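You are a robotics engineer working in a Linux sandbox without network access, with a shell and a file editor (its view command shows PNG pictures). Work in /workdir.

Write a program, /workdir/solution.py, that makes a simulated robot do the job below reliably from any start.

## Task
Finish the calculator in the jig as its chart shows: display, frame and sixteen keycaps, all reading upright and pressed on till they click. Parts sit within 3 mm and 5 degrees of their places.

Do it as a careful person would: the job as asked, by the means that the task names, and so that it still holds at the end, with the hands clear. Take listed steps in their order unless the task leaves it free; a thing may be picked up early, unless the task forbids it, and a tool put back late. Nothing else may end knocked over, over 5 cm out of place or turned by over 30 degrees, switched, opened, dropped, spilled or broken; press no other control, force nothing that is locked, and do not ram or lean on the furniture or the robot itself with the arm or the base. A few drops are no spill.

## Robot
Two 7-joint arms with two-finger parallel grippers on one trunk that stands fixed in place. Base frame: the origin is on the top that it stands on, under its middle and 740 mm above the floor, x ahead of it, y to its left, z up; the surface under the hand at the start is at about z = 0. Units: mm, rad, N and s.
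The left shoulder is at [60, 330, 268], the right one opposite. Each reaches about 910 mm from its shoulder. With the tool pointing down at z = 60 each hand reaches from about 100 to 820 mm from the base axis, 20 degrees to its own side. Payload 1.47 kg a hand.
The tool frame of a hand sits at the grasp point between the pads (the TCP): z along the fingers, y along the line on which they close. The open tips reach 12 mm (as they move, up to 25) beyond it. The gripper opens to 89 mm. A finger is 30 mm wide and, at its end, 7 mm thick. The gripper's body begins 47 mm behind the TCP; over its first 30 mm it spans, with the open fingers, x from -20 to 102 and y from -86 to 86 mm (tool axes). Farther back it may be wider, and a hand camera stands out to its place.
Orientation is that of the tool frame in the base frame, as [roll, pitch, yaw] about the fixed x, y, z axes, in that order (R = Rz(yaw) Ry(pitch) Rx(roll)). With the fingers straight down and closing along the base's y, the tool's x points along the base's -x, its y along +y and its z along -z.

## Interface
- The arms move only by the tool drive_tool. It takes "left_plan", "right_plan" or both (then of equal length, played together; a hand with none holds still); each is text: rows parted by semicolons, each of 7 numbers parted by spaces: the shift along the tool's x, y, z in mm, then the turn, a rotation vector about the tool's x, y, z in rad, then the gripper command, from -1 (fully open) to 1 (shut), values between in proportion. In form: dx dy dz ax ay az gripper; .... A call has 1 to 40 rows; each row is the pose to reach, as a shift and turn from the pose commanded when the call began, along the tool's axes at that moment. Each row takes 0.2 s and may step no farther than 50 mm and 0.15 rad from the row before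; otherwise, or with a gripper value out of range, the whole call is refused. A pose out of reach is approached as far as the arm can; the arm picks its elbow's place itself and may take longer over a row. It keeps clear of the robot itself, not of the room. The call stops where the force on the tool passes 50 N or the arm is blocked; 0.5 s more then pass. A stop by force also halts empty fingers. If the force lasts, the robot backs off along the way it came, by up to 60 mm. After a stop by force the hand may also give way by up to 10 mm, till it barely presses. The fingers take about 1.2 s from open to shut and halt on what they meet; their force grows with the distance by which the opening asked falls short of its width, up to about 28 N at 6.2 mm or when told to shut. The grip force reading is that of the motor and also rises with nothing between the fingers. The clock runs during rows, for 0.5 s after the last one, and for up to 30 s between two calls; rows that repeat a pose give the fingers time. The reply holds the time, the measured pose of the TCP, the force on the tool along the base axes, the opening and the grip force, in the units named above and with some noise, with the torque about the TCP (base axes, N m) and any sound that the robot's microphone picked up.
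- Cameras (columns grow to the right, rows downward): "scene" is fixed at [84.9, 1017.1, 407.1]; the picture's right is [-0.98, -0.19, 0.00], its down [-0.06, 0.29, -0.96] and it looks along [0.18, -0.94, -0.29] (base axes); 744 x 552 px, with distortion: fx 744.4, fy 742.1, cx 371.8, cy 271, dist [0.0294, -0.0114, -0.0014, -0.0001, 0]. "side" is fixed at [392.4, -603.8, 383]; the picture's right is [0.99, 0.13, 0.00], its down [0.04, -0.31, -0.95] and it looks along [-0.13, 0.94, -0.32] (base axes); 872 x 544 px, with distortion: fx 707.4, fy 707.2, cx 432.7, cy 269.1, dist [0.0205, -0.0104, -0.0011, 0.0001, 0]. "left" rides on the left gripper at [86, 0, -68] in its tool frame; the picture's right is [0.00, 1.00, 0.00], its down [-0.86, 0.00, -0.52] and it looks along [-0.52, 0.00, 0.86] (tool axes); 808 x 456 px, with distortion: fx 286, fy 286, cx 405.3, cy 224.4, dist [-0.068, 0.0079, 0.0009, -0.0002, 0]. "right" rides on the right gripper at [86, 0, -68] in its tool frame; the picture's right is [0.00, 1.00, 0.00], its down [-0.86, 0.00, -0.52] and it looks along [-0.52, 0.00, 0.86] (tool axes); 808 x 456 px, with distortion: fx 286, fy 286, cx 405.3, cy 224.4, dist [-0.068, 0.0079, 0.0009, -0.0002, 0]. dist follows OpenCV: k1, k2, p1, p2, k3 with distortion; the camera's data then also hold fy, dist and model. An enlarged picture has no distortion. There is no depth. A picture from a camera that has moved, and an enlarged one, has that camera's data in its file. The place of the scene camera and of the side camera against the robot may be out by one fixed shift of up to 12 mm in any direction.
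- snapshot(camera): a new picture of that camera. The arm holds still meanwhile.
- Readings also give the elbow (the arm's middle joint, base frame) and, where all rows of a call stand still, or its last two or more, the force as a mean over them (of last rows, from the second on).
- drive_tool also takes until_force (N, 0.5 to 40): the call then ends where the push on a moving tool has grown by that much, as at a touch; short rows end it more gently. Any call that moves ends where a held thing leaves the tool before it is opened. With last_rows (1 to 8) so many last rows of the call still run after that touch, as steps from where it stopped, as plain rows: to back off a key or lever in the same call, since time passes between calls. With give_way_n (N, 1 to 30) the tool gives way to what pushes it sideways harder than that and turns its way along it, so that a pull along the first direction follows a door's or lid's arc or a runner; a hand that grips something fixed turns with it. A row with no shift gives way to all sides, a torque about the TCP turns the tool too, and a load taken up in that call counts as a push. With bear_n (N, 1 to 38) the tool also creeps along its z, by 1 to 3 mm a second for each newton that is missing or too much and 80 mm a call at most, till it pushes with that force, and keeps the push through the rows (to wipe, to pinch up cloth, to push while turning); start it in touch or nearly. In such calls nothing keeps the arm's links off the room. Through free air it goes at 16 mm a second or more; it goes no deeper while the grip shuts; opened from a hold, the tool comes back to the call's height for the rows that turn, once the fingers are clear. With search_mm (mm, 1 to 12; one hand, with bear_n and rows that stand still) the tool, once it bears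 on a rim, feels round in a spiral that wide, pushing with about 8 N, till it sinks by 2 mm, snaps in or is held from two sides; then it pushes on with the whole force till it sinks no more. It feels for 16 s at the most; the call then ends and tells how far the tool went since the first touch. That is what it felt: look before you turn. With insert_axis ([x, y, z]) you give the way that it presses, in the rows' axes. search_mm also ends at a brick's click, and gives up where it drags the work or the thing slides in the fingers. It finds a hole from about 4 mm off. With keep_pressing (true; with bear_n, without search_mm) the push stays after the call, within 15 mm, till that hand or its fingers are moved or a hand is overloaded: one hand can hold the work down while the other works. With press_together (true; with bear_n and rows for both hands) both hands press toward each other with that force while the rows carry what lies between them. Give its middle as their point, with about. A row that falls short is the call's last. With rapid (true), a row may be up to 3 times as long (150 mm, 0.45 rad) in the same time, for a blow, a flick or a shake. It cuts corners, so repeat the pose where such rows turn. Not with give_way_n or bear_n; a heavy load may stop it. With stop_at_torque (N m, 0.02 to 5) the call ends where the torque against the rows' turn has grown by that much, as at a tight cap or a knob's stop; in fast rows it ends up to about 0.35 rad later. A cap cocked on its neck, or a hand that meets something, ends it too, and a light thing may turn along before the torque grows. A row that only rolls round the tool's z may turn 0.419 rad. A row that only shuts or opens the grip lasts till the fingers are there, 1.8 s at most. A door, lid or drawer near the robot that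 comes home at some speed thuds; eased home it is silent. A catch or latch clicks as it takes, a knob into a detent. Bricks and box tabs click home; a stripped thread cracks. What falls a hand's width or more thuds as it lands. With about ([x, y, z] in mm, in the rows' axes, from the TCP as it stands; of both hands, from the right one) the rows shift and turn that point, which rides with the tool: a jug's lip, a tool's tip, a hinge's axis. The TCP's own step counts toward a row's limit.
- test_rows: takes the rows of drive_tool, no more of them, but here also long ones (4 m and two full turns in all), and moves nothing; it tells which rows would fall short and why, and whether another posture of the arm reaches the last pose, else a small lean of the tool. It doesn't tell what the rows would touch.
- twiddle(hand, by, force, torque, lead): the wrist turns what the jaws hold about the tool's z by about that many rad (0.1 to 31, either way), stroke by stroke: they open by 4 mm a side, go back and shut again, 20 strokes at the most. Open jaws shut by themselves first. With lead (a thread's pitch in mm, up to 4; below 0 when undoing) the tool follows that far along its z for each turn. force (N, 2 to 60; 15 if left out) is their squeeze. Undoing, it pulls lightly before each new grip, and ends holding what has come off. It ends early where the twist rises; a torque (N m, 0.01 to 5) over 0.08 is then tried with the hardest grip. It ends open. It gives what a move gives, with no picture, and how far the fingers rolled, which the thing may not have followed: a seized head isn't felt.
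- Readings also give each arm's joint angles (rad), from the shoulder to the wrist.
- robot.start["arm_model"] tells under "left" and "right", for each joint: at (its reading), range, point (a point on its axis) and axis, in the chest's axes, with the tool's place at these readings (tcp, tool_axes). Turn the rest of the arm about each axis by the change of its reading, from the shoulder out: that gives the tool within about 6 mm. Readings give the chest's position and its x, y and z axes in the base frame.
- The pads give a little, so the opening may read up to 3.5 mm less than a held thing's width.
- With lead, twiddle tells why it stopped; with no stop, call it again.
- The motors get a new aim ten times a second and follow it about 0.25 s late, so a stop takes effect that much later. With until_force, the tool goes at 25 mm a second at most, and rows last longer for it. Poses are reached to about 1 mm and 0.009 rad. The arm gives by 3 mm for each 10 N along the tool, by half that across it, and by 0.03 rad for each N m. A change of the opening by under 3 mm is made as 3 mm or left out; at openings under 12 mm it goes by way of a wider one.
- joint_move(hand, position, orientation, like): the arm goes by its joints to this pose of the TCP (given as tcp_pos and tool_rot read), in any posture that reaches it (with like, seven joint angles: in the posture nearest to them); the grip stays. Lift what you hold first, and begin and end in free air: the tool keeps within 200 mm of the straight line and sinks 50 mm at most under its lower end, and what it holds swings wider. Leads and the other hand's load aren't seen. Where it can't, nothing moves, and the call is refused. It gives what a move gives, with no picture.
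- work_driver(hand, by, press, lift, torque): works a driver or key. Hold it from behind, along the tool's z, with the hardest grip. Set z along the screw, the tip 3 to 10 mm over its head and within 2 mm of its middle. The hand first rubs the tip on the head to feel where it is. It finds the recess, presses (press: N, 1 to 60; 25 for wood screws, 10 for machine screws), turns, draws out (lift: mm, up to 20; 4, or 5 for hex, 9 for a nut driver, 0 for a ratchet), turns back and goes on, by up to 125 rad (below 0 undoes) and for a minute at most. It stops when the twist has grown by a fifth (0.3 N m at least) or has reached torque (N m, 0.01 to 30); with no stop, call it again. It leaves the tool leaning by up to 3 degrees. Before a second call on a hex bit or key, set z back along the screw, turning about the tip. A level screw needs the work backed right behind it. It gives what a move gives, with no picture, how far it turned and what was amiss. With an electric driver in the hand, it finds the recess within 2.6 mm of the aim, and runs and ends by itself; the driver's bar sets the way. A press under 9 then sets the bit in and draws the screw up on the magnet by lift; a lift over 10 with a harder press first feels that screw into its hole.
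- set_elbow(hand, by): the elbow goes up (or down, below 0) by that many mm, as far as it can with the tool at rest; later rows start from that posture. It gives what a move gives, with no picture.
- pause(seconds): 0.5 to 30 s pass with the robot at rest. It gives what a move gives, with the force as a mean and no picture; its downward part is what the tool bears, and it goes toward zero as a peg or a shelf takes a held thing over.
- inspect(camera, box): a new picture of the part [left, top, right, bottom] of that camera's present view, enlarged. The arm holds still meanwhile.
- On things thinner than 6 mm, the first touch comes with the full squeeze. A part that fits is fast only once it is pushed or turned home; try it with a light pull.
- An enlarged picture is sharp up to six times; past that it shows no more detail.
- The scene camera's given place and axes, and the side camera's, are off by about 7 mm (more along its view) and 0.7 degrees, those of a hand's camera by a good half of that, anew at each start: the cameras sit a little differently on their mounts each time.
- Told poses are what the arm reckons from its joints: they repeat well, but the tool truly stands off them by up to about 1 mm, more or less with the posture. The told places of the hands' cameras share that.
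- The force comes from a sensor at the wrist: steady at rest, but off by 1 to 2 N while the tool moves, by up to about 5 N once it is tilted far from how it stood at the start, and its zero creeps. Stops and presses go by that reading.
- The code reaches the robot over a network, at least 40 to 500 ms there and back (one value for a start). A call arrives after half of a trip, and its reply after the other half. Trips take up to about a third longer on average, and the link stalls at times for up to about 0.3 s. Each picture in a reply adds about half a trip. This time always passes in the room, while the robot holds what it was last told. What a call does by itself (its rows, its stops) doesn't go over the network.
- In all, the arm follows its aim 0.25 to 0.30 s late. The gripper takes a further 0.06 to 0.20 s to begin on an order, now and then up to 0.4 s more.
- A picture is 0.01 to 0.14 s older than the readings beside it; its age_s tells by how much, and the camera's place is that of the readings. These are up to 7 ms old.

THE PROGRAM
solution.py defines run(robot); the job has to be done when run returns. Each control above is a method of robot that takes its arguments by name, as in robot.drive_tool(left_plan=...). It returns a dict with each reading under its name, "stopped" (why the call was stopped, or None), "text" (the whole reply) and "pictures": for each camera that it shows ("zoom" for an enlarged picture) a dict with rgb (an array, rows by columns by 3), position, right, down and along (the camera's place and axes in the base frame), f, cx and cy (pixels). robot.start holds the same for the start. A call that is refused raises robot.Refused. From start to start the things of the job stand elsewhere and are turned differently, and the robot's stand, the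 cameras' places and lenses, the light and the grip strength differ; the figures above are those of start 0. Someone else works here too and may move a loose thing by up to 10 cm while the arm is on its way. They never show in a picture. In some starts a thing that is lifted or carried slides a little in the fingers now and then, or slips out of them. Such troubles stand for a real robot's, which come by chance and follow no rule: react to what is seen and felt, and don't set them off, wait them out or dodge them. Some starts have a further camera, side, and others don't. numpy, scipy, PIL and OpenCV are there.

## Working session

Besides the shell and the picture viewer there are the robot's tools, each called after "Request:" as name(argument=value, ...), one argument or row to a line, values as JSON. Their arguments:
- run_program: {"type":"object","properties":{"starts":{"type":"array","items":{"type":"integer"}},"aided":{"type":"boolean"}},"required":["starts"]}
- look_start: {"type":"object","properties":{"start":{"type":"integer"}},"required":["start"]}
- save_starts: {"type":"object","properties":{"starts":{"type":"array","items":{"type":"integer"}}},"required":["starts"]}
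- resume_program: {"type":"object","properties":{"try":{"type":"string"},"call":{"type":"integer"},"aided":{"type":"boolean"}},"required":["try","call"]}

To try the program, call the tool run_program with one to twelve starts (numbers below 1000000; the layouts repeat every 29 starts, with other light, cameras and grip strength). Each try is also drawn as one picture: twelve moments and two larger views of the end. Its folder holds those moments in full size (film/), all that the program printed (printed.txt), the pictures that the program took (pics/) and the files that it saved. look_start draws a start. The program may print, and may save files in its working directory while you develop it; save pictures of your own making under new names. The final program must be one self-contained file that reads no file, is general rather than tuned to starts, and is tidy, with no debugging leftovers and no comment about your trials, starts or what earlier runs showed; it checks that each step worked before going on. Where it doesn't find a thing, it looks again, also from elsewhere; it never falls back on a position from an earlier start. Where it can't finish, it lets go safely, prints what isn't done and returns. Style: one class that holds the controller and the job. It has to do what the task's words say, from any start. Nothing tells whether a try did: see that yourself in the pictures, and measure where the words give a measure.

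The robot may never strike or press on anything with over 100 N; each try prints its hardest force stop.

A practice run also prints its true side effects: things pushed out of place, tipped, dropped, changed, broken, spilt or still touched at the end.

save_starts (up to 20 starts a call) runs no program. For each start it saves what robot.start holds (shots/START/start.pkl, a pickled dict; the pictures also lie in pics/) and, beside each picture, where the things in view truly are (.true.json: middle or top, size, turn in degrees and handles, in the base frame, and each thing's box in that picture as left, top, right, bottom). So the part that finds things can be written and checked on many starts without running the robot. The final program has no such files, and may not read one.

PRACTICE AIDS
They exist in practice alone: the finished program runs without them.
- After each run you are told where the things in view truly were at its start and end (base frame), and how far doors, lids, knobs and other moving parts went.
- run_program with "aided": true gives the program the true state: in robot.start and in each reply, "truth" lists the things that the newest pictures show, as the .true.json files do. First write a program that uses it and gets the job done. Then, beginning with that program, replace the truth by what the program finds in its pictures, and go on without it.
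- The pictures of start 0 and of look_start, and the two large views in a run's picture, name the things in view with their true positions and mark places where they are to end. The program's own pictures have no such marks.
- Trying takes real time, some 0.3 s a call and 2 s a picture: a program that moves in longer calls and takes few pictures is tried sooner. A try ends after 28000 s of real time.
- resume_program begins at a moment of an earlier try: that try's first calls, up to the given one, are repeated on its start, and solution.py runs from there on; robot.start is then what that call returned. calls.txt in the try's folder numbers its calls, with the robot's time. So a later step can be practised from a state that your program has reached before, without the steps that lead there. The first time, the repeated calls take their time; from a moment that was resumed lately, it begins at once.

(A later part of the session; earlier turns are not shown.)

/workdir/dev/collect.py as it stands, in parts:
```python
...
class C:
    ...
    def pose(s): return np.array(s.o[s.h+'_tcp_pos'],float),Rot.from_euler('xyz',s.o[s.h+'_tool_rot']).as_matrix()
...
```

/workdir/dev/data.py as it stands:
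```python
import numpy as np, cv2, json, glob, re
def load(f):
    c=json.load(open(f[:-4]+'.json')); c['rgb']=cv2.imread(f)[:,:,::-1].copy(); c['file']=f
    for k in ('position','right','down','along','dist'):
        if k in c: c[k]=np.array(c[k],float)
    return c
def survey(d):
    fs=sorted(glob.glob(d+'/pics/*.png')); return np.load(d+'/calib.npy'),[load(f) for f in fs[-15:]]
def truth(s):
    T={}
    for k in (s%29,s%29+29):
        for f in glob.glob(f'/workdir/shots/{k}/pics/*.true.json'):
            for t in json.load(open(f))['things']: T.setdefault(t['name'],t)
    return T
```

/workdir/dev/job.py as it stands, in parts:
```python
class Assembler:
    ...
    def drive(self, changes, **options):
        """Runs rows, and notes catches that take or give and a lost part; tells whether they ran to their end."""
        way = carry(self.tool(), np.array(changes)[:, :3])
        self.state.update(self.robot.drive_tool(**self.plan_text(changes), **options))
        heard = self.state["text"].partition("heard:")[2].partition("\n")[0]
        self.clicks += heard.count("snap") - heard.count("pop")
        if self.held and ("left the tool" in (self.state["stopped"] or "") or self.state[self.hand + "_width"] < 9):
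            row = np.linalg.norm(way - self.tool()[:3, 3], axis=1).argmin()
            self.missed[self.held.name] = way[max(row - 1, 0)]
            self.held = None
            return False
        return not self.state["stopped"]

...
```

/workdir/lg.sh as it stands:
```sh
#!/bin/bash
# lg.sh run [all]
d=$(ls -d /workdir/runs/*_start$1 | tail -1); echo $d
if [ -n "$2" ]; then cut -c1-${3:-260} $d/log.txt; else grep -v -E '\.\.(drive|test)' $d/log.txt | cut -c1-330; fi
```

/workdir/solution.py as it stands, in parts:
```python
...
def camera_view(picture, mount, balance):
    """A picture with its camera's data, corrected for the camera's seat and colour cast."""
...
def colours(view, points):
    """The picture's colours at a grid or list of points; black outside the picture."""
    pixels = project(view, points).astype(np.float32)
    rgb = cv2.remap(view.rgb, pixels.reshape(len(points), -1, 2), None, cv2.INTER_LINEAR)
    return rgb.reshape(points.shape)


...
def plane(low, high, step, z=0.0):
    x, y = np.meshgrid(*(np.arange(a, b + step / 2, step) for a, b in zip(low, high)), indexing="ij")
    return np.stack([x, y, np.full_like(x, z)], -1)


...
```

```bash
cd /workdir; for s in 116 124; do ./lg.sh $s | grep -v -E "look_at_held|take_aim|comes_free|move_elbow 300|bear_down" | cut -c1-170; done; ./lg.sh 116 all 200 | grep -E "p0\.[89]|p-0\.6" 
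```

```text
/workdir/runs/032_start116
  214   78 calibrate -> None (array([308.68, 169.59]), np.float64(-0.0005), array([-0.305,  1.906, -6.899, -0.01 , -0.003,  0.005]))
  222   83 find_chart -> None (array([230.7,  11.3]), np.float64(-0.015))
  252  131 survey -1 -> None 
hint {'display': array([493., 240.,   6.])}
           box display 0.78 [494.  239.2   4.4]
  276  169 all_round display [493. 240.   6.] -> (array([494. , 239.2,   4.4]), 'tilt 178') true [493.0, 240.0, 6.0] tilt 180
  276  180 plan_rescue display -> G(display w32.0 [ 1.29  0.   30.92] r0.20/-0.0) 
  317  185 pick G(display w32.0 [ 1.29  0.   30.92] r0.20/-0.0) False -> True 
  317  186 plan_release -> <[439.9 409.5  46.6] h-3.12 p-0.00> 
  326      STOPPED <[441.1 384.7  62.3] h1.59 p0.89> stopped in row 5 (left hand): the force on the tool changed by as much as was asked; the commanded pose now li
  329  192 set_aside -> None 
           box display 0.78 [441.1 427.1   5.8]
  345  226 all_round display [441. 385.  62.] -> (array([441.1, 427.1,   5.8]), 'tilt 177') true [441.0, 427.0, 6.0] tilt 180
  345  238 plan_rescue display -> G(display w32.3 [ 6.35 -0.14 32.89] r0.61/-0.9) 
  386  243 pick G(display w32.3 [ 6.35 -0.14 32.89] r0.61/-0.9) False -> True 
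  386  244 plan_release -> <[438.9 399.2  52. ] h-0.21 p0.00> 
  395      STOPPED <[445.9 427.7  65. ] h-1.81 p0.90> stopped in row 6 (left hand): the force on the tool changed by as much as was asked; the commanded pose now li
  398  250 set_aside -> None 
  398  260 plan_rescue display -> G(display w32.1 [19.76 -0.   62.64] r0.94/-0.0) 
  418  264 pick G(display w32.1 [19.76 -0.   62.64] r0.94/-0.0) False -> True 
  418  266 plan_release -> <[439.6 402.9  28.6] h-0.23 p0.00> 
  430  271 set_aside -> None 
           box display 0.8 [444.2 408.7   4.1]
  446  305 all_round display [454. 462.  48.] -> (array([440.1, 405. ,   5.5]), 'tilt 0') true [440.0, 406.0, 6.0] tilt 0
  446  311 plan_direct display -> G(display w32.0 [-0.   -0.   17.05] r-0.00/-0.0) 
  480      grip True G(display w32.0 [-0.3   0.18 17.6 ] r0.00/0.2) 0.957 true [ 0.7  0.2 22.2] err [-1.1 -0.   0.9] tilt 0
  484  319 pick G(display w32.0 [-0.3   0.18 17.6 ] r0.00/0.2) True -> True 
  500  329 press_home -> True 
  500  329 install display -> True 
   check 0 all 0.94 1
Not fitted: frame 7 8 9 / 4 5 6 x 1 2 3 - C 0 = +
/workdir/runs/033_start124
  197   73 calibrate -> None (array([259.16, 120.07]), np.float64(-0.0008), array([ 1.331,  0.456,  4.342, -0.004,  0.004,  0.008]))
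  205   78 find_chart -> None (array([212.2,  37.7]), np.float64(-0.011))
  232  124 survey -1 -> None 
hint {'display': array([329., 196.,  23.])}
           box display 0.73 [329.6 196.1  23.6]
  255  160 all_round display [329. 196.  23.] -> (array([329.6, 196.1,  23.6]), 'tilt 158') true [329.0, 196.0, 23.0] tilt 160
  255  172 plan_rescue display -> G(display w32.0 [-5.59 -0.   41.99] r0.61/0.0) 
  300  178 pick G(display w32.0 [-5.59 -0.   41.99] r0.61/0.0) False -> True 
  300  179 plan_release -> <[351.4 349.8  52. ] h-2.88 p0.00> 
  310      STOPPED <[343.9 378.4  80.9] h-1.32 p0.91> stopped in row 6 (left hand): the force on the tool changed by as much as was asked; the commanded pose now li
  313  185 set_aside -> None 
  313  192 plan_rescue display -> G(display w32.0 [19.74 -0.   62.59] r0.94/0.0) 
  330  197 pick G(display w32.0 [19.74 -0.   62.59] r0.94/0.0) False -> True 
  330  198 plan_release -> <[350.4 353.4  28.2] h-2.88 p0.00> 
  341  204 set_aside -> None 
           box display 0.78 [354.7 355.7   4.5]
  357  238 all_round display [335. 412.  48.] -> (array([350.7, 355.3,   5.5]), 'tilt 0') true [350.0, 355.0, 6.0] tilt 0
  357  244 plan_direct display -> G(display w32.0 [ 0.    0.   17.05] r0.00/0.0) 
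  396      grip True G(display w32.0 [-0.51 -0.26 17.68] r0.00/-0.0) 0.949 true [ 0.3  0.4 22.5] err [-0.8 -0.6  0.7] tilt 0
  399  255 pick G(display w32.0 [-0.51 -0.26 17.68] r0.00/-0.0) True -> True 
  414  265 press_home -> True 
  414  265 install display -> True 
   check 0 all 0.94 1
Not fitted: frame 7 8 9 / 4 5 6 x 1 2 3 - C 0 = +
  323      ..drive 21  <[442.2 353.7  90. ] h1.59 p0.90> F [0.0, -0.4, 0.3] w 31.9 q [-0.4  0.4  0.8  2.3 -1.1  1.4  2.7] elb 530.0 
  324      ..drive 2  <[439.8 384.4  70.1] h1.60 p0.90> F [0.0, -0.6, 0.0] w 31.9 q [-0.5  0.4  0.8  2.4 -1.1  1.3  2.7] elb 528.1 
  326      STOPPED <[441.1 384.7  62.3] h1.59 p0.89> stopped in row 5 (left hand): the force on the tool changed by as much as was asked; the commanded pose now li
  326      ..drive 5 {'until_force': 3} <[441.1 384.7  62.3] h1.59 p0.89> F [-0.1, -0.2, 1.0] w 31.9 q [-0.5  0.4  0.8  2.4 -1.2  1.3  2.7] elb 525.2 ["stopped in row 5 (left hand): the force on the t
  327      ..drive 2  <[441.1 384.7  62.3] h1.59 p0.89> F [-0.1, -0.4, 0.6] w 43.1 q [-0.5  0.4  0.8  2.4 -1.2  1.3  2.7] elb 525.2 
  329      ..drive 4  <[440.9 347.1  91.9] h1.59 p0.89> F [0.5, 0.1, 0.1] w 43.1 q [-0.4  0.3  0.8  2.3 -1.   1.4  2.7] elb 533.0 
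  379      ..drive 14  <[440.4 385.4  65. ] h-1.54 p-0.65> F [-0.1, -0.9, 0.2] w 42.8 q [-0.2  0.1  0.3  2.5 -1.   0.9 -0.6] elb 550.9 
  380      ..drive 1  <[440.1 401.5  44.3] h-1.54 p-0.65> F [0.3, -0.6, -0.1] w 42.8 q [-0.2  0.2  0.3  2.5 -1.   0.9 -0.6] elb 545.1 
  381      ..drive 4 {'until_force': 6} <[440.8 412.7  30.3] h-1.54 p-0.65> F [0.0, -0.6, -0.4] w 42.8 q [-0.2  0.2  0.3  2.5 -1.1  0.8 -0.6] elb 540.0 
  384      ..drive 5  <[440.7 412.5  30.4] h-1.54 p-0.65> F [0.0, -0.3, 0.1] w 31.9 q [-0.2  0.2  0.3  2.5 -1.1  0.8 -0.6] elb 539.9 
  385      ..drive 4  <[440.2 408.5  34.6] h-1.54 p-0.65> F [0.3, -0.4, -0.3] w 31.9 q [-0.2  0.2  0.3  2.5 -1.1  0.8 -0.6] elb 542.0 
  386      ..drive 3  <[439.8 394.4  53.7] h-1.54 p-0.64> F [0.0, -0.6, -0.5] w 31.9 q [-0.2  0.2  0.3  2.5 -1.   0.9 -0.6] elb 548.0 
  392      ..drive 21  <[453.4 458.1  91.2] h-1.81 p0.90> F [-0.5, -0.4, 0.3] w 31.9 q [-0.6  0.5 -0.   1.8  0.6  1.5 -2.7] elb 493.8 
  393      ..drive 2  <[445.4 428.   73.7] h-1.81 p0.90> F [-0.1, 0.0, 0.5] w 31.9 q [-0.6  0.5 -0.   2.   0.6  1.4 -2.7] elb 499.1 
  395      STOPPED <[445.9 427.7  65. ] h-1.81 p0.90> stopped in row 6 (left hand): the force on the tool changed by as much as was asked; the commanded pose now li
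  395      ..drive 6 {'until_force': 3} <[445.9 427.7  65. ] h-1.81 p0.90> F [-0.5, -0.4, 1.3] w 31.9 q [-0.6  0.5 -0.   2.   0.6  1.4 -2.7] elb 495.0 ["stopped in row 6 (left hand): the force on the 
  397      ..drive 2  <[445.9 427.7  65. ] h-1.81 p0.90> F [-0.4, -0.4, 1.0] w 43.1 q [-0.6  0.5 -0.   2.   0.6  1.4 -2.7] elb 495.0 
  398      ..drive 5  <[453.9 465.1  95. ] h-1.81 p0.90> F [-0.7, 0.1, 0.5] w 43.1 q [-0.6  0.5 -0.   1.8  0.5  1.6 -2.7] elb 492.1 
  424      ..drive 22  <[460.5 492.5  74.9] h-1.80 p0.90> F [-0.3, -0.3, 0.6] w 32.5 q [-0.6  0.6 -0.   1.7  0.5  1.6 -2.7] elb 472.0 
  425      ..drive 2  <[453.8 463.2  58.8] h-1.81 p0.90> F [-0.7, -0.2, 0.4] w 32.5 q [-0.6  0.6 -0.   1.8  0.5  1.5 -2.7] elb 477.9 
  427      ..drive 6 {'until_force': 3} <[453.7 462.   48.1] h-1.80 p0.91> F [-1.0, 0.1, 2.4] w 32.5 q [-0.6  0.6 -0.   1.8  0.5  1.5 -2.7] elb 473.0 
  429      ..drive 2  <[453.6 461.9  48.2] h-1.80 p0.90> F [-0.6, -0.4, 0.8] w 43.1 q [-0.6  0.6 -0.   1.8  0.5  1.5 -2.7] elb 474.1 
  430      ..drive 5  <[462.  499.1  78.1] h-1.80 p0.90> F [-0.6, -0.1, 0.8] w 43.1 q [-0.7  0.7 -0.   1.7  0.5  1.6 -2.7] elb 469.1 
```

```bash
cd /workdir; cp dev/job.py dev/job_v6.py; cp dev/vision.py dev/vision_v6.py; cat dev/vision.py dev/job.py > solution.py; python3 -c "import solution"; python3 -m pyflakes solution.py 2>/dev/null; awk 'length>120' solution.py; grep -n -i -E "truth|debug|trial|open\(|savefig|imwrite" solution.py; python3 - <<'E'
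import ast,re
s=open('/workdir/solution.py').read(); t=ast.parse(s)
names=[n.name for n in ast.walk(t) if isinstance(n,ast.FunctionDef)]+[x.id for n in t.body if isinstance(n,ast.Assign) for x in n.targets if isinstance(x,ast.Name)]+[a.asname or a.name for n in t.body if isinstance(n,(ast.Import,ast.ImportFrom)) for a in n.names]
print([n for n in names if len(re.findall(r'\b'+n+r'\b',s))<2])
E
wc -l solution.py
```

```text
['__init__']
1291 solution.py
```

Request:
run_program(
  starts=[200,201,202,203,204,205,206,207,208,209,210,211],
)

```text
start 200: the program ran to its end; ended at 743 s after 412 calls; force stops 0; side effects: none; picture: runs/034_start200/film.png
truly, at the start (base frame, mm): display module middle [449.0, 341.0, 6.0], turned -52.0 degrees; display frame middle [483.0, 2.0, 7.0], turned 87.0 degrees; seven keycap middle [341.0, 361.0, 7.0], turned -138.0 degrees; eight keycap middle [375.0, -35.0, 7.0], turned -113.0 degrees; nine keycap middle [313.0, 55.0, 7.0], turned 147.0 degrees; divide keycap middle [159.0, 360.0, 7.0], turned 21.0 degrees; four keycap middle [81.0, 89.0, 7.0], turned 46.0 degrees; five keycap middle [379.0, 308.0, 7.0], turned 88.0 degrees; six keycap middle [251.0, 300.0, 7.0], turned 34.0 degrees; times keycap middle [170.0, 46.0, 7.0], turned 20.0 degrees; one keycap middle [259.0, 11.0, 7.0], turned -152.0 degrees; two keycap middle [404.0, 6.0, 7.0], turned 61.0 degrees; three keycap middle [182.0, 141.0, 7.0], turned 1.0 degrees; minus keycap middle [156.0, 274.0, 7.0], turned 165.0 degrees; clear keycap middle [180.0, -34.0, 7.0], turned 20.0 degrees; zero keycap middle [183.0, 315.0, 7.0], turned 106.0 degrees
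truly, at the end (base frame, mm): display module middle [408.0, 170.0, 27.0], turned -90.0 degrees; display frame middle [408.0, 170.0, 28.0], turned -90.0 degrees; seven keycap middle [352.0, 212.0, 32.0], turned -90.0 degrees; eight keycap middle [352.0, 184.0, 32.0], turned -90.0 degrees; nine keycap middle [352.0, 156.0, 32.0], turned -89.0 degrees; divide keycap middle [352.0, 128.0, 32.0], turned -90.0 degrees; four keycap middle [323.0, 212.0, 32.0], turned -90.0 degrees; five keycap middle [323.0, 184.0, 32.0], turned -89.0 degrees; six keycap middle [323.0, 156.0, 32.0], turned -90.0 degrees; times keycap middle [323.0, 128.0, 32.0], turned -90.0 degrees; one keycap middle [294.0, 212.0, 32.0], turned -90.0 degrees; two keycap middle [294.0, 184.0, 32.0], turned -90.0 degrees; three keycap middle [294.0, 156.0, 32.0], turned -90.0 degrees; minus keycap middle [294.0, 128.0, 32.0], turned -91.0 degrees; clear keycap middle [265.0, 212.0, 32.0], turned -91.0 degrees; zero keycap middle [265.0, 184.0, 32.0], turned -90.0 degrees
The calculator is finished.

start 201: the program ran to its end; ended at 519 s after 378 calls; force stops 0; side effects: none; picture: runs/034_start201/film.png
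truly, at the start (base frame, mm): display module middle [362.0, 341.0, 6.0], turned 12.0 degrees; display frame middle [437.0, -53.0, 7.0], turned -93.0 degrees; seven keycap middle [276.0, 325.0, 7.0], turned 42.0 degrees; eight keycap middle [284.0, -119.0, 7.0], turned 27.0 degrees; nine keycap middle [136.0, 90.0, 7.0], turned 70.0 degrees; divide keycap middle [372.0, -34.0, 7.0], turned -8.0 degrees; four keycap middle [412.0, -141.0, 7.0], turned -153.0 degrees; five keycap middle [31.0, 125.0, 7.0], turned 11.0 degrees; six keycap middle [289.0, -9.0, 7.0], turned 107.0 degrees; times keycap middle [188.0, 244.0, 7.0], turned -148.0 degrees; one keycap middle [101.0, 31.0, 7.0], turned -60.0 degrees; two keycap middle [337.0, 8.0, 7.0], turned -36.0 degrees; three keycap middle [316.0, 231.0, 7.0], turned -113.0 degrees; minus keycap middle [69.0, 202.0, 7.0], turned -14.0 degrees; clear keycap middle [206.0, -94.0, 7.0], turned 139.0 degrees; zero keycap middle [393.0, 265.0, 7.0], turned -120.0 degrees
truly, at the end (base frame, mm): display module middle [358.0, 120.0, 27.0], turned -90.0 degrees; display frame middle [358.0, 120.0, 28.0], turned 90.0 degrees; seven keycap middle [302.0, 162.0, 32.0], turned -90.0 degrees; eight keycap middle [302.0, 134.0, 32.0], turned -90.0 degrees; nine keycap middle [302.0, 106.0, 32.0], turned -90.0 degrees; divide keycap middle [302.0, 78.0, 32.0], turned -90.0 degrees; four keycap middle [273.0, 162.0, 32.0], turned -90.0 degrees; five keycap middle [273.0, 134.0, 32.0], turned -90.0 degrees; six keycap middle [273.0, 106.0, 32.0], turned -90.0 degrees; times keycap middle [273.0, 78.0, 32.0], turned -90.0 degrees; one keycap middle [244.0, 162.0, 32.0], turned -90.0 degrees; two keycap middle [244.0, 134.0, 32.0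], turned -90.0 degrees; three keycap middle [244.0, 106.0, 32.0], turned -90.0 degrees; minus keycap middle [244.0, 78.0, 32.0], turned -90.0 degrees; clear keycap middle [215.0, 162.0, 32.0], turned -90.0 degrees; zero keycap middle [215.0, 134.0, 32.0], turned -90.0 degrees
The calculator is finished.

start 202: the program ran to its end; ended at 739 s after 473 calls; force stops 0; side effects: none; picture: runs/034_start202/film.png
truly, at the start (base frame, mm): display module middle [415.0, 641.0, 6.0], turned -92.0 degrees; display frame middle [451.0, 289.0, 7.0], turned -99.0 degrees; seven keycap middle [503.0, 464.0, 7.0], turned 40.0 degrees; eight keycap middle [131.0, 401.0, 7.0], turned 177.0 degrees; nine keycap middle [199.0, 212.0, 7.0], turned 114.0 degrees; divide keycap middle [353.0, 224.0, 7.0], turned 75.0 degrees; four keycap middle [270.0, 320.0, 7.0], turned 90.0 degrees; five keycap middle [233.0, 630.0, 7.0], turned -91.0 degrees; six keycap middle [214.0, 344.0, 7.0], turned 129.0 degrees; times keycap middle [109.0, 503.0, 7.0], turned 45.0 degrees; one keycap middle [508.0, 413.0, 7.0], turned 136.0 degrees; two keycap middle [279.0, 685.0, 7.0], turned -167.0 degrees; three keycap middle [127.0, 613.0, 7.0], turned 84.0 degrees; minus keycap middle [487.0, 658.0, 7.0], turned 180.0 degrees; clear keycap middle [394.0, 226.0, 7.0], turned 176.0 degrees; zero keycap middle [384.0, 350.0, 7.0], turned -14.0 degrees
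truly, at the end (base frame, mm): display module middle [408.0, 470.0, 27.0], turned -90.0 degrees; display frame middle [408.0, 470.0, 28.0], turned 90.0 degrees; seven keycap middle [352.0, 512.0, 32.0], turned -90.0 degrees; eight keycap middle [352.0, 484.0, 32.0], turned -90.0 degrees; nine keycap middle [352.0, 456.0, 32.0], turned -90.0 degrees; divide keycap middle [352.0, 428.0, 32.0], turned -89.0 degrees; four keycap middle [323.0, 512.0, 32.0], turned -90.0 degrees; five keycap middle [323.0, 484.0, 32.0], turned -90.0 degrees; six keycap middle [323.0, 456.0, 32.0], turned -90.0 degrees; times keycap middle [323.0, 428.0, 32.0], turned -90.0 degrees; one keycap middle [294.0, 512.0, 32.0], turned -90.0 degrees; two keycap middle [294.0, 484.0, 32.0], turned -90.0 degrees; three keycap middle [294.0, 456.0, 32.0], turned -90.0 degrees; minus keycap middle [294.0, 428.0, 32.0], turned -91.0 degrees; clear keycap middle [265.0, 512.0, 32.0], turned -90.0 degrees; zero keycap middle [265.0, 484.0, 32.0], turned -90.0 degrees
The calculator is finished.

start 203: the program ran to its end; ended at 617 s after 420 calls; force stops 0; side effects: none; picture: runs/034_start203/film.png
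truly, at the start (base frame, mm): display module middle [477.0, 355.0, 6.0], turned 62.0 degrees; display frame middle [477.0, -14.0, 7.0], turned -87.0 degrees; seven keycap middle [138.0, 227.0, 7.0], turned 8.0 degrees; eight keycap middle [138.0, 79.0, 7.0], turned 131.0 degrees; nine keycap middle [205.0, 371.0, 7.0], turned -93.0 degrees; divide keycap middle [189.0, 203.0, 7.0], turned -43.0 degrees; four keycap middle [136.0, 267.0, 7.0], turned -174.0 degrees; five keycap middle [403.0, 302.0, 7.0], turned -178.0 degrees; six keycap middle [290.0, 355.0, 7.0], turned 154.0 degrees; times keycap middle [505.0, 181.0, 7.0], turned 163.0 degrees; one keycap middle [243.0, 16.0, 7.0], turned -77.0 degrees; two keycap middle [313.0, 285.0, 7.0], turned -30.0 degrees; three keycap middle [187.0, 287.0, 7.0], turned -32.0 degrees; minus keycap middle [337.0, 39.0, 7.0], turned 155.0 degrees; clear keycap middle [301.0, -43.0, 7.0], turned 42.0 degrees; zero keycap middle [334.0, 325.0, 7.0], turned -80.0 degrees
truly, at the end (base frame, mm): display module middle [408.0, 170.0, 27.0], turned -90.0 degrees; display frame middle [408.0, 170.0, 28.0], turned -90.0 degrees; seven keycap middle [352.0, 212.0, 32.0], turned -90.0 degrees; eight keycap middle [352.0, 184.0, 32.0], turned -90.0 degrees; nine keycap middle [352.0, 156.0, 32.0], turned -90.0 degrees; divide keycap middle [352.0, 128.0, 32.0], turned -89.0 degrees; four keycap middle [323.0, 212.0, 32.0], turned -90.0 degrees; five keycap middle [323.0, 184.0, 32.0], turned -90.0 degrees; six keycap middle [323.0, 156.0, 32.0], turned -90.0 degrees; times keycap middle [323.0, 128.0, 32.0], turned -90.0 degrees; one keycap middle [294.0, 212.0, 32.0], turned -90.0 degrees; two keycap middle [294.0, 184.0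, 32.0], turned -90.0 degrees; three keycap middle [294.0, 156.0, 32.0], turned -90.0 degrees; minus keycap middle [294.0, 128.0, 32.0], turned -90.0 degrees; clear keycap middle [265.0, 212.0, 32.0], turned -90.0 degrees; zero keycap middle [265.0, 184.0, 32.0], turned -90.0 degrees
The calculator is finished.

start 204: the program ran to its end; ended at 550 s after 374 calls; force stops 0; side effects: none; picture: runs/034_start204/film.png
truly, at the start (base frame, mm): display module middle [363.0, 607.0, 6.0], turned -99.0 degrees; display frame middle [346.0, 334.0, 7.0], turned 167.0 degrees; seven keycap middle [194.0, 580.0, 7.0], turned -4.0 degrees; eight keycap middle [285.0, 231.0, 7.0], turned -153.0 degrees; nine keycap middle [236.0, 285.0, 7.0], turned 95.0 degrees; divide keycap middle [446.0, 307.0, 7.0], turned 139.0 degrees; four keycap middle [203.0, 475.0, 7.0], turned -73.0 degrees; five keycap middle [287.0, 696.0, 7.0], turned -88.0 degrees; six keycap middle [205.0, 345.0, 7.0], turned -104.0 degrees; times keycap middle [400.0, 265.0, 7.0], turned -46.0 degrees; one keycap middle [185.0, 241.0, 7.0], turned -89.0 degrees; two keycap middle [481.0, 362.0, 7.0], turned 103.0 degrees; three keycap middle [89.0, 647.0, 7.0], turned -174.0 degrees; minus keycap middle [438.0, 352.0, 7.0], turned 121.0 degrees; clear keycap middle [308.0, 272.0, 7.0], turned -88.0 degrees; zero keycap middle [469.0, 577.0, 7.0], turned 81.0 degrees
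truly, at the end (base frame, mm): display module middle [408.0, 470.0, 27.0], turned -90.0 degrees; display frame middle [408.0, 470.0, 28.0], turned 90.0 degrees; seven keycap middle [352.0, 512.0, 32.0], turned -90.0 degrees; eight keycap middle [352.0, 484.0, 32.0], turned -90.0 degrees; nine keycap middle [352.0, 456.0, 32.0], turned -90.0 degrees; divide keycap middle [352.0, 428.0, 32.0], turned -89.0 degrees; four keycap middle [323.0, 512.0, 32.0], turned -90.0 degrees; five keycap middle [323.0, 484.0, 32.0], turned -90.0 degrees; six keycap middle [323.0, 456.0, 32.0], turned -90.0 degrees; times keycap middle [323.0, 428.0, 32.0], turned -91.0 degrees; one keycap middle [294.0, 512.0, 32.0], turned -90.0 degrees; two keycap middle [294.0, 484.0, 32.0], turned -90.0 degrees; three keycap middle [294.0, 456.0, 32.0], turned -90.0 degrees; minus keycap middle [294.0, 428.0, 32.0], turned -90.0 degrees; clear keycap middle [265.0, 512.0, 32.0], turned -91.0 degrees; zero keycap middle [265.0, 484.0, 32.0], turned -90.0 degrees
The calculator is finished.

start 205: the program ran to its end; ended at 574 s after 412 calls; force stops 0; side effects: none; picture: runs/034_start205/film.png
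truly, at the start (base frame, mm): display module middle [175.0, 731.0, 6.0], turned 160.0 degrees; display frame middle [445.0, 278.0, 7.0], turned -7.0 degrees; seven keycap middle [430.0, 599.0, 7.0], turned -86.0 degrees; eight keycap middle [293.0, 264.0, 7.0], turned 162.0 degrees; nine keycap middle [176.0, 269.0, 7.0], turned -7.0 degrees; divide keycap middle [486.0, 350.0, 7.0], turned -171.0 degrees; four keycap middle [341.0, 212.0, 7.0], turned 125.0 degrees; five keycap middle [364.0, 633.0, 7.0], turned -87.0 degrees; six keycap middle [302.0, 345.0, 7.0], turned 109.0 degrees; times keycap middle [318.0, 653.0, 7.0], turned 111.0 degrees; one keycap middle [112.0, 450.0, 7.0], turned -74.0 degrees; two keycap middle [441.0, 677.0, 7.0], turned 17.0 degrees; three keycap middle [250.0, 275.0, 7.0], turned 136.0 degrees; minus keycap middle [314.0, 606.0, 7.0], turned -166.0 degrees; clear keycap middle [357.0, 309.0, 7.0], turned 106.0 degrees; zero keycap middle [206.0, 639.0, 7.0], turned -57.0 degrees
truly, at the end (base frame, mm): display module middle [408.0, 471.0, 27.0], turned -90.0 degrees; display frame middle [408.0, 471.0, 28.0], turned -90.0 degrees; seven keycap middle [352.0, 513.0, 32.0], turned -90.0 degrees; eight keycap middle [352.0, 485.0, 32.0], turned -90.0 degrees; nine keycap middle [352.0, 457.0, 32.0], turned -90.0 degrees; divide keycap middle [352.0, 429.0, 32.0], turned -90.0 degrees; four keycap middle [323.0, 513.0, 32.0], turned -90.0 degrees; five keycap middle [323.0, 485.0, 32.0], turned -90.0 degrees; six keycap middle [323.0, 457.0, 32.0], turned -90.0 degrees; times keycap middle [323.0, 429.0, 32.0], turned -90.0 degrees; one keycap middle [294.0, 513.0, 32.0], turned -90.0 degrees; two keycap middle [294.0,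 485.0, 32.0], turned -90.0 degrees; three keycap middle [294.0, 457.0, 32.0], turned -90.0 degrees; minus keycap middle [294.0, 429.0, 32.0], turned -90.0 degrees; clear keycap middle [265.0, 513.0, 32.0], turned -90.0 degrees; zero keycap middle [265.0, 485.0, 32.0], turned -90.0 degrees
The calculator is finished.

start 206: the program ran to its end; ended at 674 s after 442 calls; force stops 0; side effects: none; picture: runs/034_start206/film.png
truly, at the start (base frame, mm): display module middle [446.0, 637.0, 6.0], turned -85.0 degrees; display frame middle [492.0, 363.0, 7.0], turned -95.0 degrees; seven keycap middle [318.0, 593.0, 7.0], turned -86.0 degrees; eight keycap middle [218.0, 579.0, 7.0], turned 121.0 degrees; nine keycap middle [246.0, 282.0, 7.0], turned 70.0 degrees; divide keycap middle [249.0, 623.0, 7.0], turned 71.0 degrees; four keycap middle [419.0, 323.0, 7.0], turned -168.0 degrees; five keycap middle [58.0, 504.0, 7.0], turned 123.0 degrees; six keycap middle [492.0, 510.0, 7.0], turned -121.0 degrees; times keycap middle [467.0, 210.0, 7.0], turned -47.0 degrees; one keycap middle [291.0, 336.0, 7.0], turned -57.0 degrees; two keycap middle [301.0, 663.0, 7.0], turned 174.0 degrees; three keycap middle [36.0, 560.0, 7.0], turned 9.0 degrees; minus keycap middle [398.0, 656.0, 7.0], turned 20.0 degrees; clear keycap middle [137.0, 441.0, 7.0], turned 29.0 degrees; zero keycap middle [187.0, 390.0, 7.0], turned -30.0 degrees
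truly, at the end (base frame, mm): display module middle [408.0, 471.0, 27.0], turned -90.0 degrees; display frame middle [408.0, 471.0, 28.0], turned 90.0 degrees; seven keycap middle [352.0, 512.0, 32.0], turned -90.0 degrees; eight keycap middle [352.0, 484.0, 32.0], turned -90.0 degrees; nine keycap middle [352.0, 456.0, 32.0], turned -90.0 degrees; divide keycap middle [352.0, 428.0, 32.0], turned -90.0 degrees; four keycap middle [323.0, 512.0, 32.0], turned -90.0 degrees; five keycap middle [323.0, 484.0, 32.0], turned -90.0 degrees; six keycap middle [323.0, 456.0, 32.0], turned -90.0 degrees; times keycap middle [323.0, 428.0, 32.0], turned -90.0 degrees; one keycap middle [294.0, 512.0, 32.0], turned -90.0 degrees; two keycap middle [294.0, 484.0, 32.0], turned -90.0 degrees; three keycap middle [294.0, 456.0, 32.0], turned -90.0 degrees; minus keycap middle [294.0, 428.0, 32.0], turned -90.0 degrees; clear keycap middle [265.0, 512.0, 32.0], turned -90.0 degrees; zero keycap middle [265.0, 484.0, 32.0], turned -90.0 degrees
The calculator is finished.

start 207: the program ran to its end; ended at 770 s after 426 calls; force stops 0; side effects: none; picture: runs/034_start207/film.png
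truly, at the start (base frame, mm): display module middle [437.0, 221.0, 6.0], turned 97.0 degrees; display frame middle [395.0, -48.0, 7.0], turned -102.0 degrees; seven keycap middle [375.0, 315.0, 7.0], turned -32.0 degrees; eight keycap middle [217.0, -47.0, 7.0], turned -103.0 degrees; nine keycap middle [260.0, -110.0, 7.0], turned 117.0 degrees; divide keycap middle [438.0, 71.0, 7.0], turned 154.0 degrees; four keycap middle [87.0, 12.0, 7.0], turned -152.0 degrees; five keycap middle [306.0, 295.0, 7.0], turned -16.0 degrees; six keycap middle [245.0, 245.0, 7.0], turned -20.0 degrees; times keycap middle [138.0, -71.0, 7.0], turned -177.0 degrees; one keycap middle [239.0, 298.0, 7.0], turned -115.0 degrees; two keycap middle [209.0, 1.0, 7.0], turned -172.0 degrees; three keycap middle [85.0, 177.0, 7.0], turned 7.0 degrees; minus keycap middle [54.0, 136.0, 7.0], turned 94.0 degrees; clear keycap middle [150.0, 2.0, 7.0], turned 70.0 degrees; zero keycap middle [145.0, 191.0, 7.0], turned -165.0 degrees
truly, at the end (base frame, mm): display module middle [358.0, 120.0, 27.0], turned -90.0 degrees; display frame middle [358.0, 120.0, 28.0], turned 90.0 degrees; seven keycap middle [302.0, 162.0, 32.0], turned -90.0 degrees; eight keycap middle [302.0, 134.0, 32.0], turned -90.0 degrees; nine keycap middle [302.0, 106.0, 32.0], turned -90.0 degrees; divide keycap middle [302.0, 78.0, 32.0], turned -90.0 degrees; four keycap middle [273.0, 162.0, 32.0], turned -90.0 degrees; five keycap middle [273.0, 134.0, 32.0], turned -90.0 degrees; six keycap middle [273.0, 106.0, 32.0], turned -90.0 degrees; times keycap middle [273.0, 78.0, 32.0], turned -90.0 degrees; one keycap middle [244.0, 162.0, 32.0], turned -90.0 degrees; two keycap middle [244.0, 134.0, 32.0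], turned -89.0 degrees; three keycap middle [244.0, 106.0, 32.0], turned -89.0 degrees; minus keycap middle [244.0, 78.0, 32.0], turned -90.0 degrees; clear keycap middle [215.0, 162.0, 32.0], turned -90.0 degrees; zero keycap middle [215.0, 134.0, 32.0], turned -90.0 degrees
The calculator is finished.

start 208: the program ran to its end; ended at 879 s after 497 calls; force stops 0; side effects: none; picture: runs/034_start208/film.png
truly, at the start (base frame, mm): display module middle [483.0, 536.0, 6.0], turned -90.0 degrees; display frame middle [478.0, 181.0, 7.0], turned -88.0 degrees; seven keycap middle [185.0, 469.0, 7.0], turned 59.0 degrees; eight keycap middle [76.0, 237.0, 7.0], turned 129.0 degrees; nine keycap middle [357.0, 237.0, 7.0], turned 149.0 degrees; divide keycap middle [123.0, 401.0, 7.0], turned 56.0 degrees; four keycap middle [303.0, 229.0, 7.0], turned 63.0 degrees; five keycap middle [322.0, 467.0, 7.0], turned 60.0 degrees; six keycap middle [166.0, 528.0, 7.0], turned 111.0 degrees; times keycap middle [491.0, 308.0, 7.0], turned 124.0 degrees; one keycap middle [364.0, 279.0, 7.0], turned 100.0 degrees; two keycap middle [264.0, 594.0, 7.0], turned 46.0 degrees; three keycap middle [180.0, 572.0, 7.0], turned 77.0 degrees; minus keycap middle [399.0, 481.0, 7.0], turned 101.0 degrees; clear keycap middle [368.0, 156.0, 7.0], turned -58.0 degrees; zero keycap middle [406.0, 206.0, 7.0], turned 25.0 degrees
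truly, at the end (base frame, mm): display module middle [408.0, 370.0, 27.0], turned -90.0 degrees; display frame middle [408.0, 370.0, 28.0], turned -90.0 degrees; seven keycap middle [352.0, 412.0, 32.0], turned -90.0 degrees; eight keycap middle [352.0, 384.0, 32.0], turned -90.0 degrees; nine keycap middle [352.0, 356.0, 32.0], turned -90.0 degrees; divide keycap middle [352.0, 328.0, 32.0], turned -90.0 degrees; four keycap middle [323.0, 412.0, 32.0], turned -90.0 degrees; five keycap middle [323.0, 384.0, 32.0], turned -91.0 degrees; six keycap middle [323.0, 356.0, 32.0], turned -90.0 degrees; times keycap middle [323.0, 328.0, 32.0], turned -90.0 degrees; one keycap middle [294.0, 412.0, 32.0], turned -90.0 degrees; two keycap middle [294.0, 384.0, 32.0], turned -90.0 degrees; three keycap middle [294.0, 357.0, 32.0], turned -90.0 degrees; minus keycap middle [294.0, 328.0, 32.0], turned -90.0 degrees; clear keycap middle [265.0, 412.0, 32.0], turned -90.0 degrees; zero keycap middle [265.0, 384.0, 32.0], turned -90.0 degrees
The calculator is finished.

start 209: the program ran to its end; ended at 594 s after 410 calls; force stops 0; side effects: none; picture: runs/034_start209/film.png
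truly, at the start (base frame, mm): display module middle [457.0, 528.0, 6.0], turned -36.0 degrees; display frame middle [480.0, 128.0, 7.0], turned -87.0 degrees; seven keycap middle [115.0, 419.0, 7.0], turned 10.0 degrees; eight keycap middle [142.0, 152.0, 7.0], turned 19.0 degrees; nine keycap middle [260.0, 116.0, 7.0], turned 169.0 degrees; divide keycap middle [72.0, 74.0, 7.0], turned -101.0 degrees; four keycap middle [415.0, 142.0, 7.0], turned 46.0 degrees; five keycap middle [440.0, 450.0, 7.0], turned -28.0 degrees; six keycap middle [305.0, 471.0, 7.0], turned -118.0 degrees; times keycap middle [230.0, 29.0, 7.0], turned -151.0 degrees; one keycap middle [291.0, 396.0, 7.0], turned -69.0 degrees; two keycap middle [174.0, 230.0, 7.0], turned 92.0 degrees; three keycap middle [356.0, 464.0, 7.0], turned -110.0 degrees; minus keycap middle [185.0, 282.0, 7.0], turned -94.0 degrees; clear keycap middle [114.0, 200.0, 7.0], turned 139.0 degrees; zero keycap middle [375.0, 401.0, 7.0], turned 138.0 degrees
truly, at the end (base frame, mm): display module middle [408.0, 270.0, 27.0], turned -90.0 degrees; display frame middle [408.0, 270.0, 28.0], turned -90.0 degrees; seven keycap middle [352.0, 312.0, 32.0], turned -90.0 degrees; eight keycap middle [352.0, 284.0, 32.0], turned -90.0 degrees; nine keycap middle [352.0, 256.0, 32.0], turned -90.0 degrees; divide keycap middle [352.0, 228.0, 32.0], turned -90.0 degrees; four keycap middle [323.0, 312.0, 32.0], turned -90.0 degrees; five keycap middle [323.0, 284.0, 32.0], turned -90.0 degrees; six keycap middle [323.0, 256.0, 32.0], turned -90.0 degrees; times keycap middle [323.0, 228.0, 32.0], turned -90.0 degrees; one keycap middle [294.0, 312.0, 32.0], turned -90.0 degrees; two keycap middle [294.0, 284.0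, 32.0], turned -90.0 degrees; three keycap middle [294.0, 256.0, 32.0], turned -90.0 degrees; minus keycap middle [294.0, 228.0, 32.0], turned -90.0 degrees; clear keycap middle [265.0, 312.0, 32.0], turned -90.0 degrees; zero keycap middle [265.0, 284.0, 32.0], turned -90.0 degrees
The calculator is finished.

start 210: the program ran to its end; ended at 627 s after 422 calls; force stops 0; side effects: none; picture: runs/034_start210/film.png
truly, at the start (base frame, mm): display module middle [415.0, 295.0, 6.0], turned 94.0 degrees; display frame middle [413.0, -98.0, 7.0], turned -93.0 degrees; seven keycap middle [205.0, 277.0, 7.0], turned -112.0 degrees; eight keycap middle [291.0, -93.0, 7.0], turned -103.0 degrees; nine keycap middle [311.0, -39.0, 7.0], turned -176.0 degrees; divide keycap middle [184.0, -103.0, 7.0], turned 75.0 degrees; four keycap middle [291.0, 4.0, 7.0], turned 174.0 degrees; five keycap middle [326.0, 283.0, 7.0], turned -25.0 degrees; six keycap middle [213.0, -17.0, 7.0], turned 7.0 degrees; times keycap middle [249.0, -57.0, 7.0], turned -98.0 degrees; one keycap middle [153.0, -56.0, 7.0], turned -160.0 degrees; two keycap middle [251.0, 347.0, 7.0], turned 116.0 degrees; three keycap middle [77.0, 148.0, 7.0], turned -159.0 degrees; minus keycap middle [135.0, 376.0, 7.0], turned 166.0 degrees; clear keycap middle [107.0, 87.0, 7.0], turned 157.0 degrees; zero keycap middle [430.0, 64.0, 7.0], turned 9.0 degrees
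truly, at the end (base frame, mm): display module middle [358.0, 120.0, 27.0], turned -90.0 degrees; display frame middle [358.0, 120.0, 28.0], turned 90.0 degrees; seven keycap middle [302.0, 162.0, 32.0], turned -90.0 degrees; eight keycap middle [302.0, 134.0, 32.0], turned -90.0 degrees; nine keycap middle [302.0, 106.0, 32.0], turned -89.0 degrees; divide keycap middle [302.0, 78.0, 32.0], turned -90.0 degrees; four keycap middle [273.0, 162.0, 32.0], turned -90.0 degrees; five keycap middle [273.0, 134.0, 32.0], turned -90.0 degrees; six keycap middle [273.0, 106.0, 32.0], turned -90.0 degrees; times keycap middle [273.0, 78.0, 32.0], turned -90.0 degrees; one keycap middle [244.0, 162.0, 32.0], turned -90.0 degrees; two keycap middle [244.0, 134.0, 32.0], turned -90.0 degrees; three keycap middle [244.0, 106.0, 32.0], turned -90.0 degrees; minus keycap middle [244.0, 78.0, 32.0], turned -90.0 degrees; clear keycap middle [215.0, 162.0, 32.0], turned -90.0 degrees; zero keycap middle [215.0, 134.0, 32.0], turned -90.0 degrees
The calculator is finished.

start 211: the program ran to its end; ended at 648 s after 393 calls; force stops 0; side effects: none; picture: runs/034_start211/film.png
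truly, at the start (base frame, mm): display module middle [335.0, 378.0, 6.0], turned 162.0 degrees; display frame middle [359.0, -123.0, 7.0], turned -1.0 degrees; seven keycap middle [300.0, 302.0, 7.0], turned 70.0 degrees; eight keycap middle [292.0, -38.0, 7.0], turned -103.0 degrees; nine keycap middle [358.0, -11.0, 7.0], turned -174.0 degrees; divide keycap middle [266.0, -85.0, 7.0], turned -179.0 degrees; four keycap middle [397.0, 1.0, 7.0], turned 61.0 degrees; five keycap middle [419.0, 349.0, 7.0], turned 91.0 degrees; six keycap middle [224.0, -72.0, 7.0], turned 167.0 degrees; times keycap middle [374.0, -56.0, 7.0], turned 167.0 degrees; one keycap middle [107.0, 114.0, 7.0], turned -27.0 degrees; two keycap middle [80.0, 209.0, 7.0], turned -135.0 degrees; three keycap middle [390.0, 278.0, 7.0], turned -113.0 degrees; minus keycap middle [317.0, 238.0, 7.0], turned 1.0 degrees; clear keycap middle [217.0, 299.0, 7.0], turned 154.0 degrees; zero keycap middle [82.0, 73.0, 7.0], turned 42.0 degrees
truly, at the end (base frame, mm): display module middle [358.0, 120.0, 27.0], turned -90.0 degrees; display frame middle [358.0, 120.0, 28.0], turned -90.0 degrees; seven keycap middle [302.0, 162.0, 32.0], turned -89.0 degrees; eight keycap middle [302.0, 134.0, 32.0], turned -90.0 degrees; nine keycap middle [302.0, 106.0, 32.0], turned -90.0 degrees; divide keycap middle [302.0, 78.0, 32.0], turned -89.0 degrees; four keycap middle [273.0, 162.0, 32.0], turned -90.0 degrees; five keycap middle [273.0, 134.0, 32.0], turned -90.0 degrees; six keycap middle [273.0, 106.0, 32.0], turned -90.0 degrees; times keycap middle [273.0, 78.0, 32.0], turned -90.0 degrees; one keycap middle [244.0, 162.0, 32.0], turned -90.0 degrees; two keycap middle [244.0, 134.0,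 32.0], turned -90.0 degrees; three keycap middle [244.0, 106.0, 32.0], turned -90.0 degrees; minus keycap middle [244.0, 78.0, 32.0], turned -90.0 degrees; clear keycap middle [215.0, 162.0, 32.0], turned -90.0 degrees; zero keycap middle [215.0, 134.0, 32.0], turned -91.0 degrees
The calculator is finished.
```

```bash
cd /workdir; head -5 runs/034_start200/calls.txt; grep -v -E "^[0-9]+ [0-9.]+ s [a-z_]+$" runs/034_start2*/calls.txt | head; cat runs/034_start200/printed.txt; ls runs/034_start200/pics | tail -4; cat > dev/endmont.py <<'E'
import sys,glob,os,numpy as np,cv2
sys.path.insert(0,'/workdir/dev'); sys.path.insert(0,'/workdir')
from data import load
import solution as S
ims=[]
for d in sorted(glob.glob('/workdir/runs/%s_start*'%sys.argv[1])):
    f=sorted(glob.glob(d+'/pics/*_zoom.png'),key=lambda x:int(os.path.basename(x).split('_')[0]))[-1]
    v=S.camera_view(load(f),np.zeros(6),np.ones(3))
    c=v.pose[:3,3]+v.pose[:3,2]*((35-v.pose[2,3])/v.pose[2,2])
    g=S.plane(c[:2]-(115,90),c[:2]+(125,90),0.6,36)
    im=S.colours(v,g)[::-1,::-1].clip(0,255).astype(np.uint8).copy()
    cv2.putText(im,d.split('start')[1],(2,16),0,0.6,(255,255,0),2); ims.append(im)
ims=[i[:400,:300] for i in ims]
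ims+=[np.zeros_like(ims[0])]*(-len(ims)%6)
cv2.imwrite('/tmp/end.png',np.vstack([np.hstack(ims[i:i+6]) for i in range(0,len(ims),6)])[:,:,::-1])
E
python3 dev/endmont.py 034
```

```text
1 1.2 s drive_tool
2 6.7 s drive_tool
3 8.2 s drive_tool
4 9.3 s drive_tool
5 13.2 s drive_tool
The calculator is finished.
458_zoom.json
458_zoom.png
460_zoom.json
460_zoom.png
```

View /tmp/end.png

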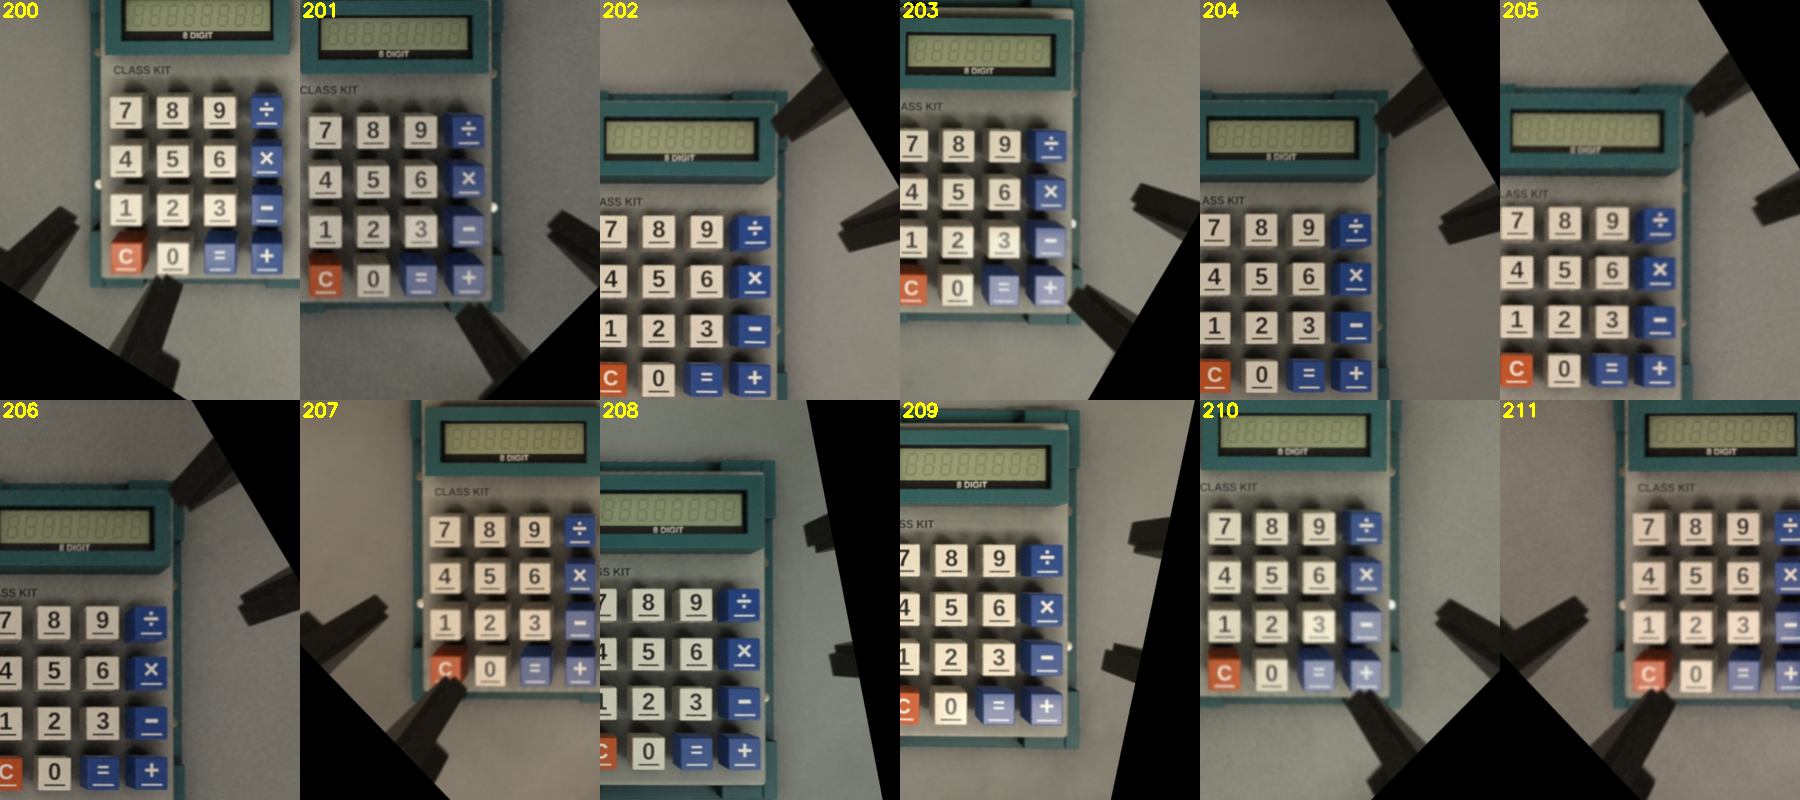

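```bash
cd /workdir; python3 - <<'E'
p='dev/job.py'; s=open(p).read()
old="""            self.missed[self.held.name] = way[max(row - 1, 0)]
"""
new=old+"""            print("Slipped from the fingers:", self.held.name)
"""
assert old in s
open(p,'w').write(s.replace(old,new))
E
cat dev/vision.py dev/job.py > solution.py; python3 -c "import solution"
```

```text
(no output)
```

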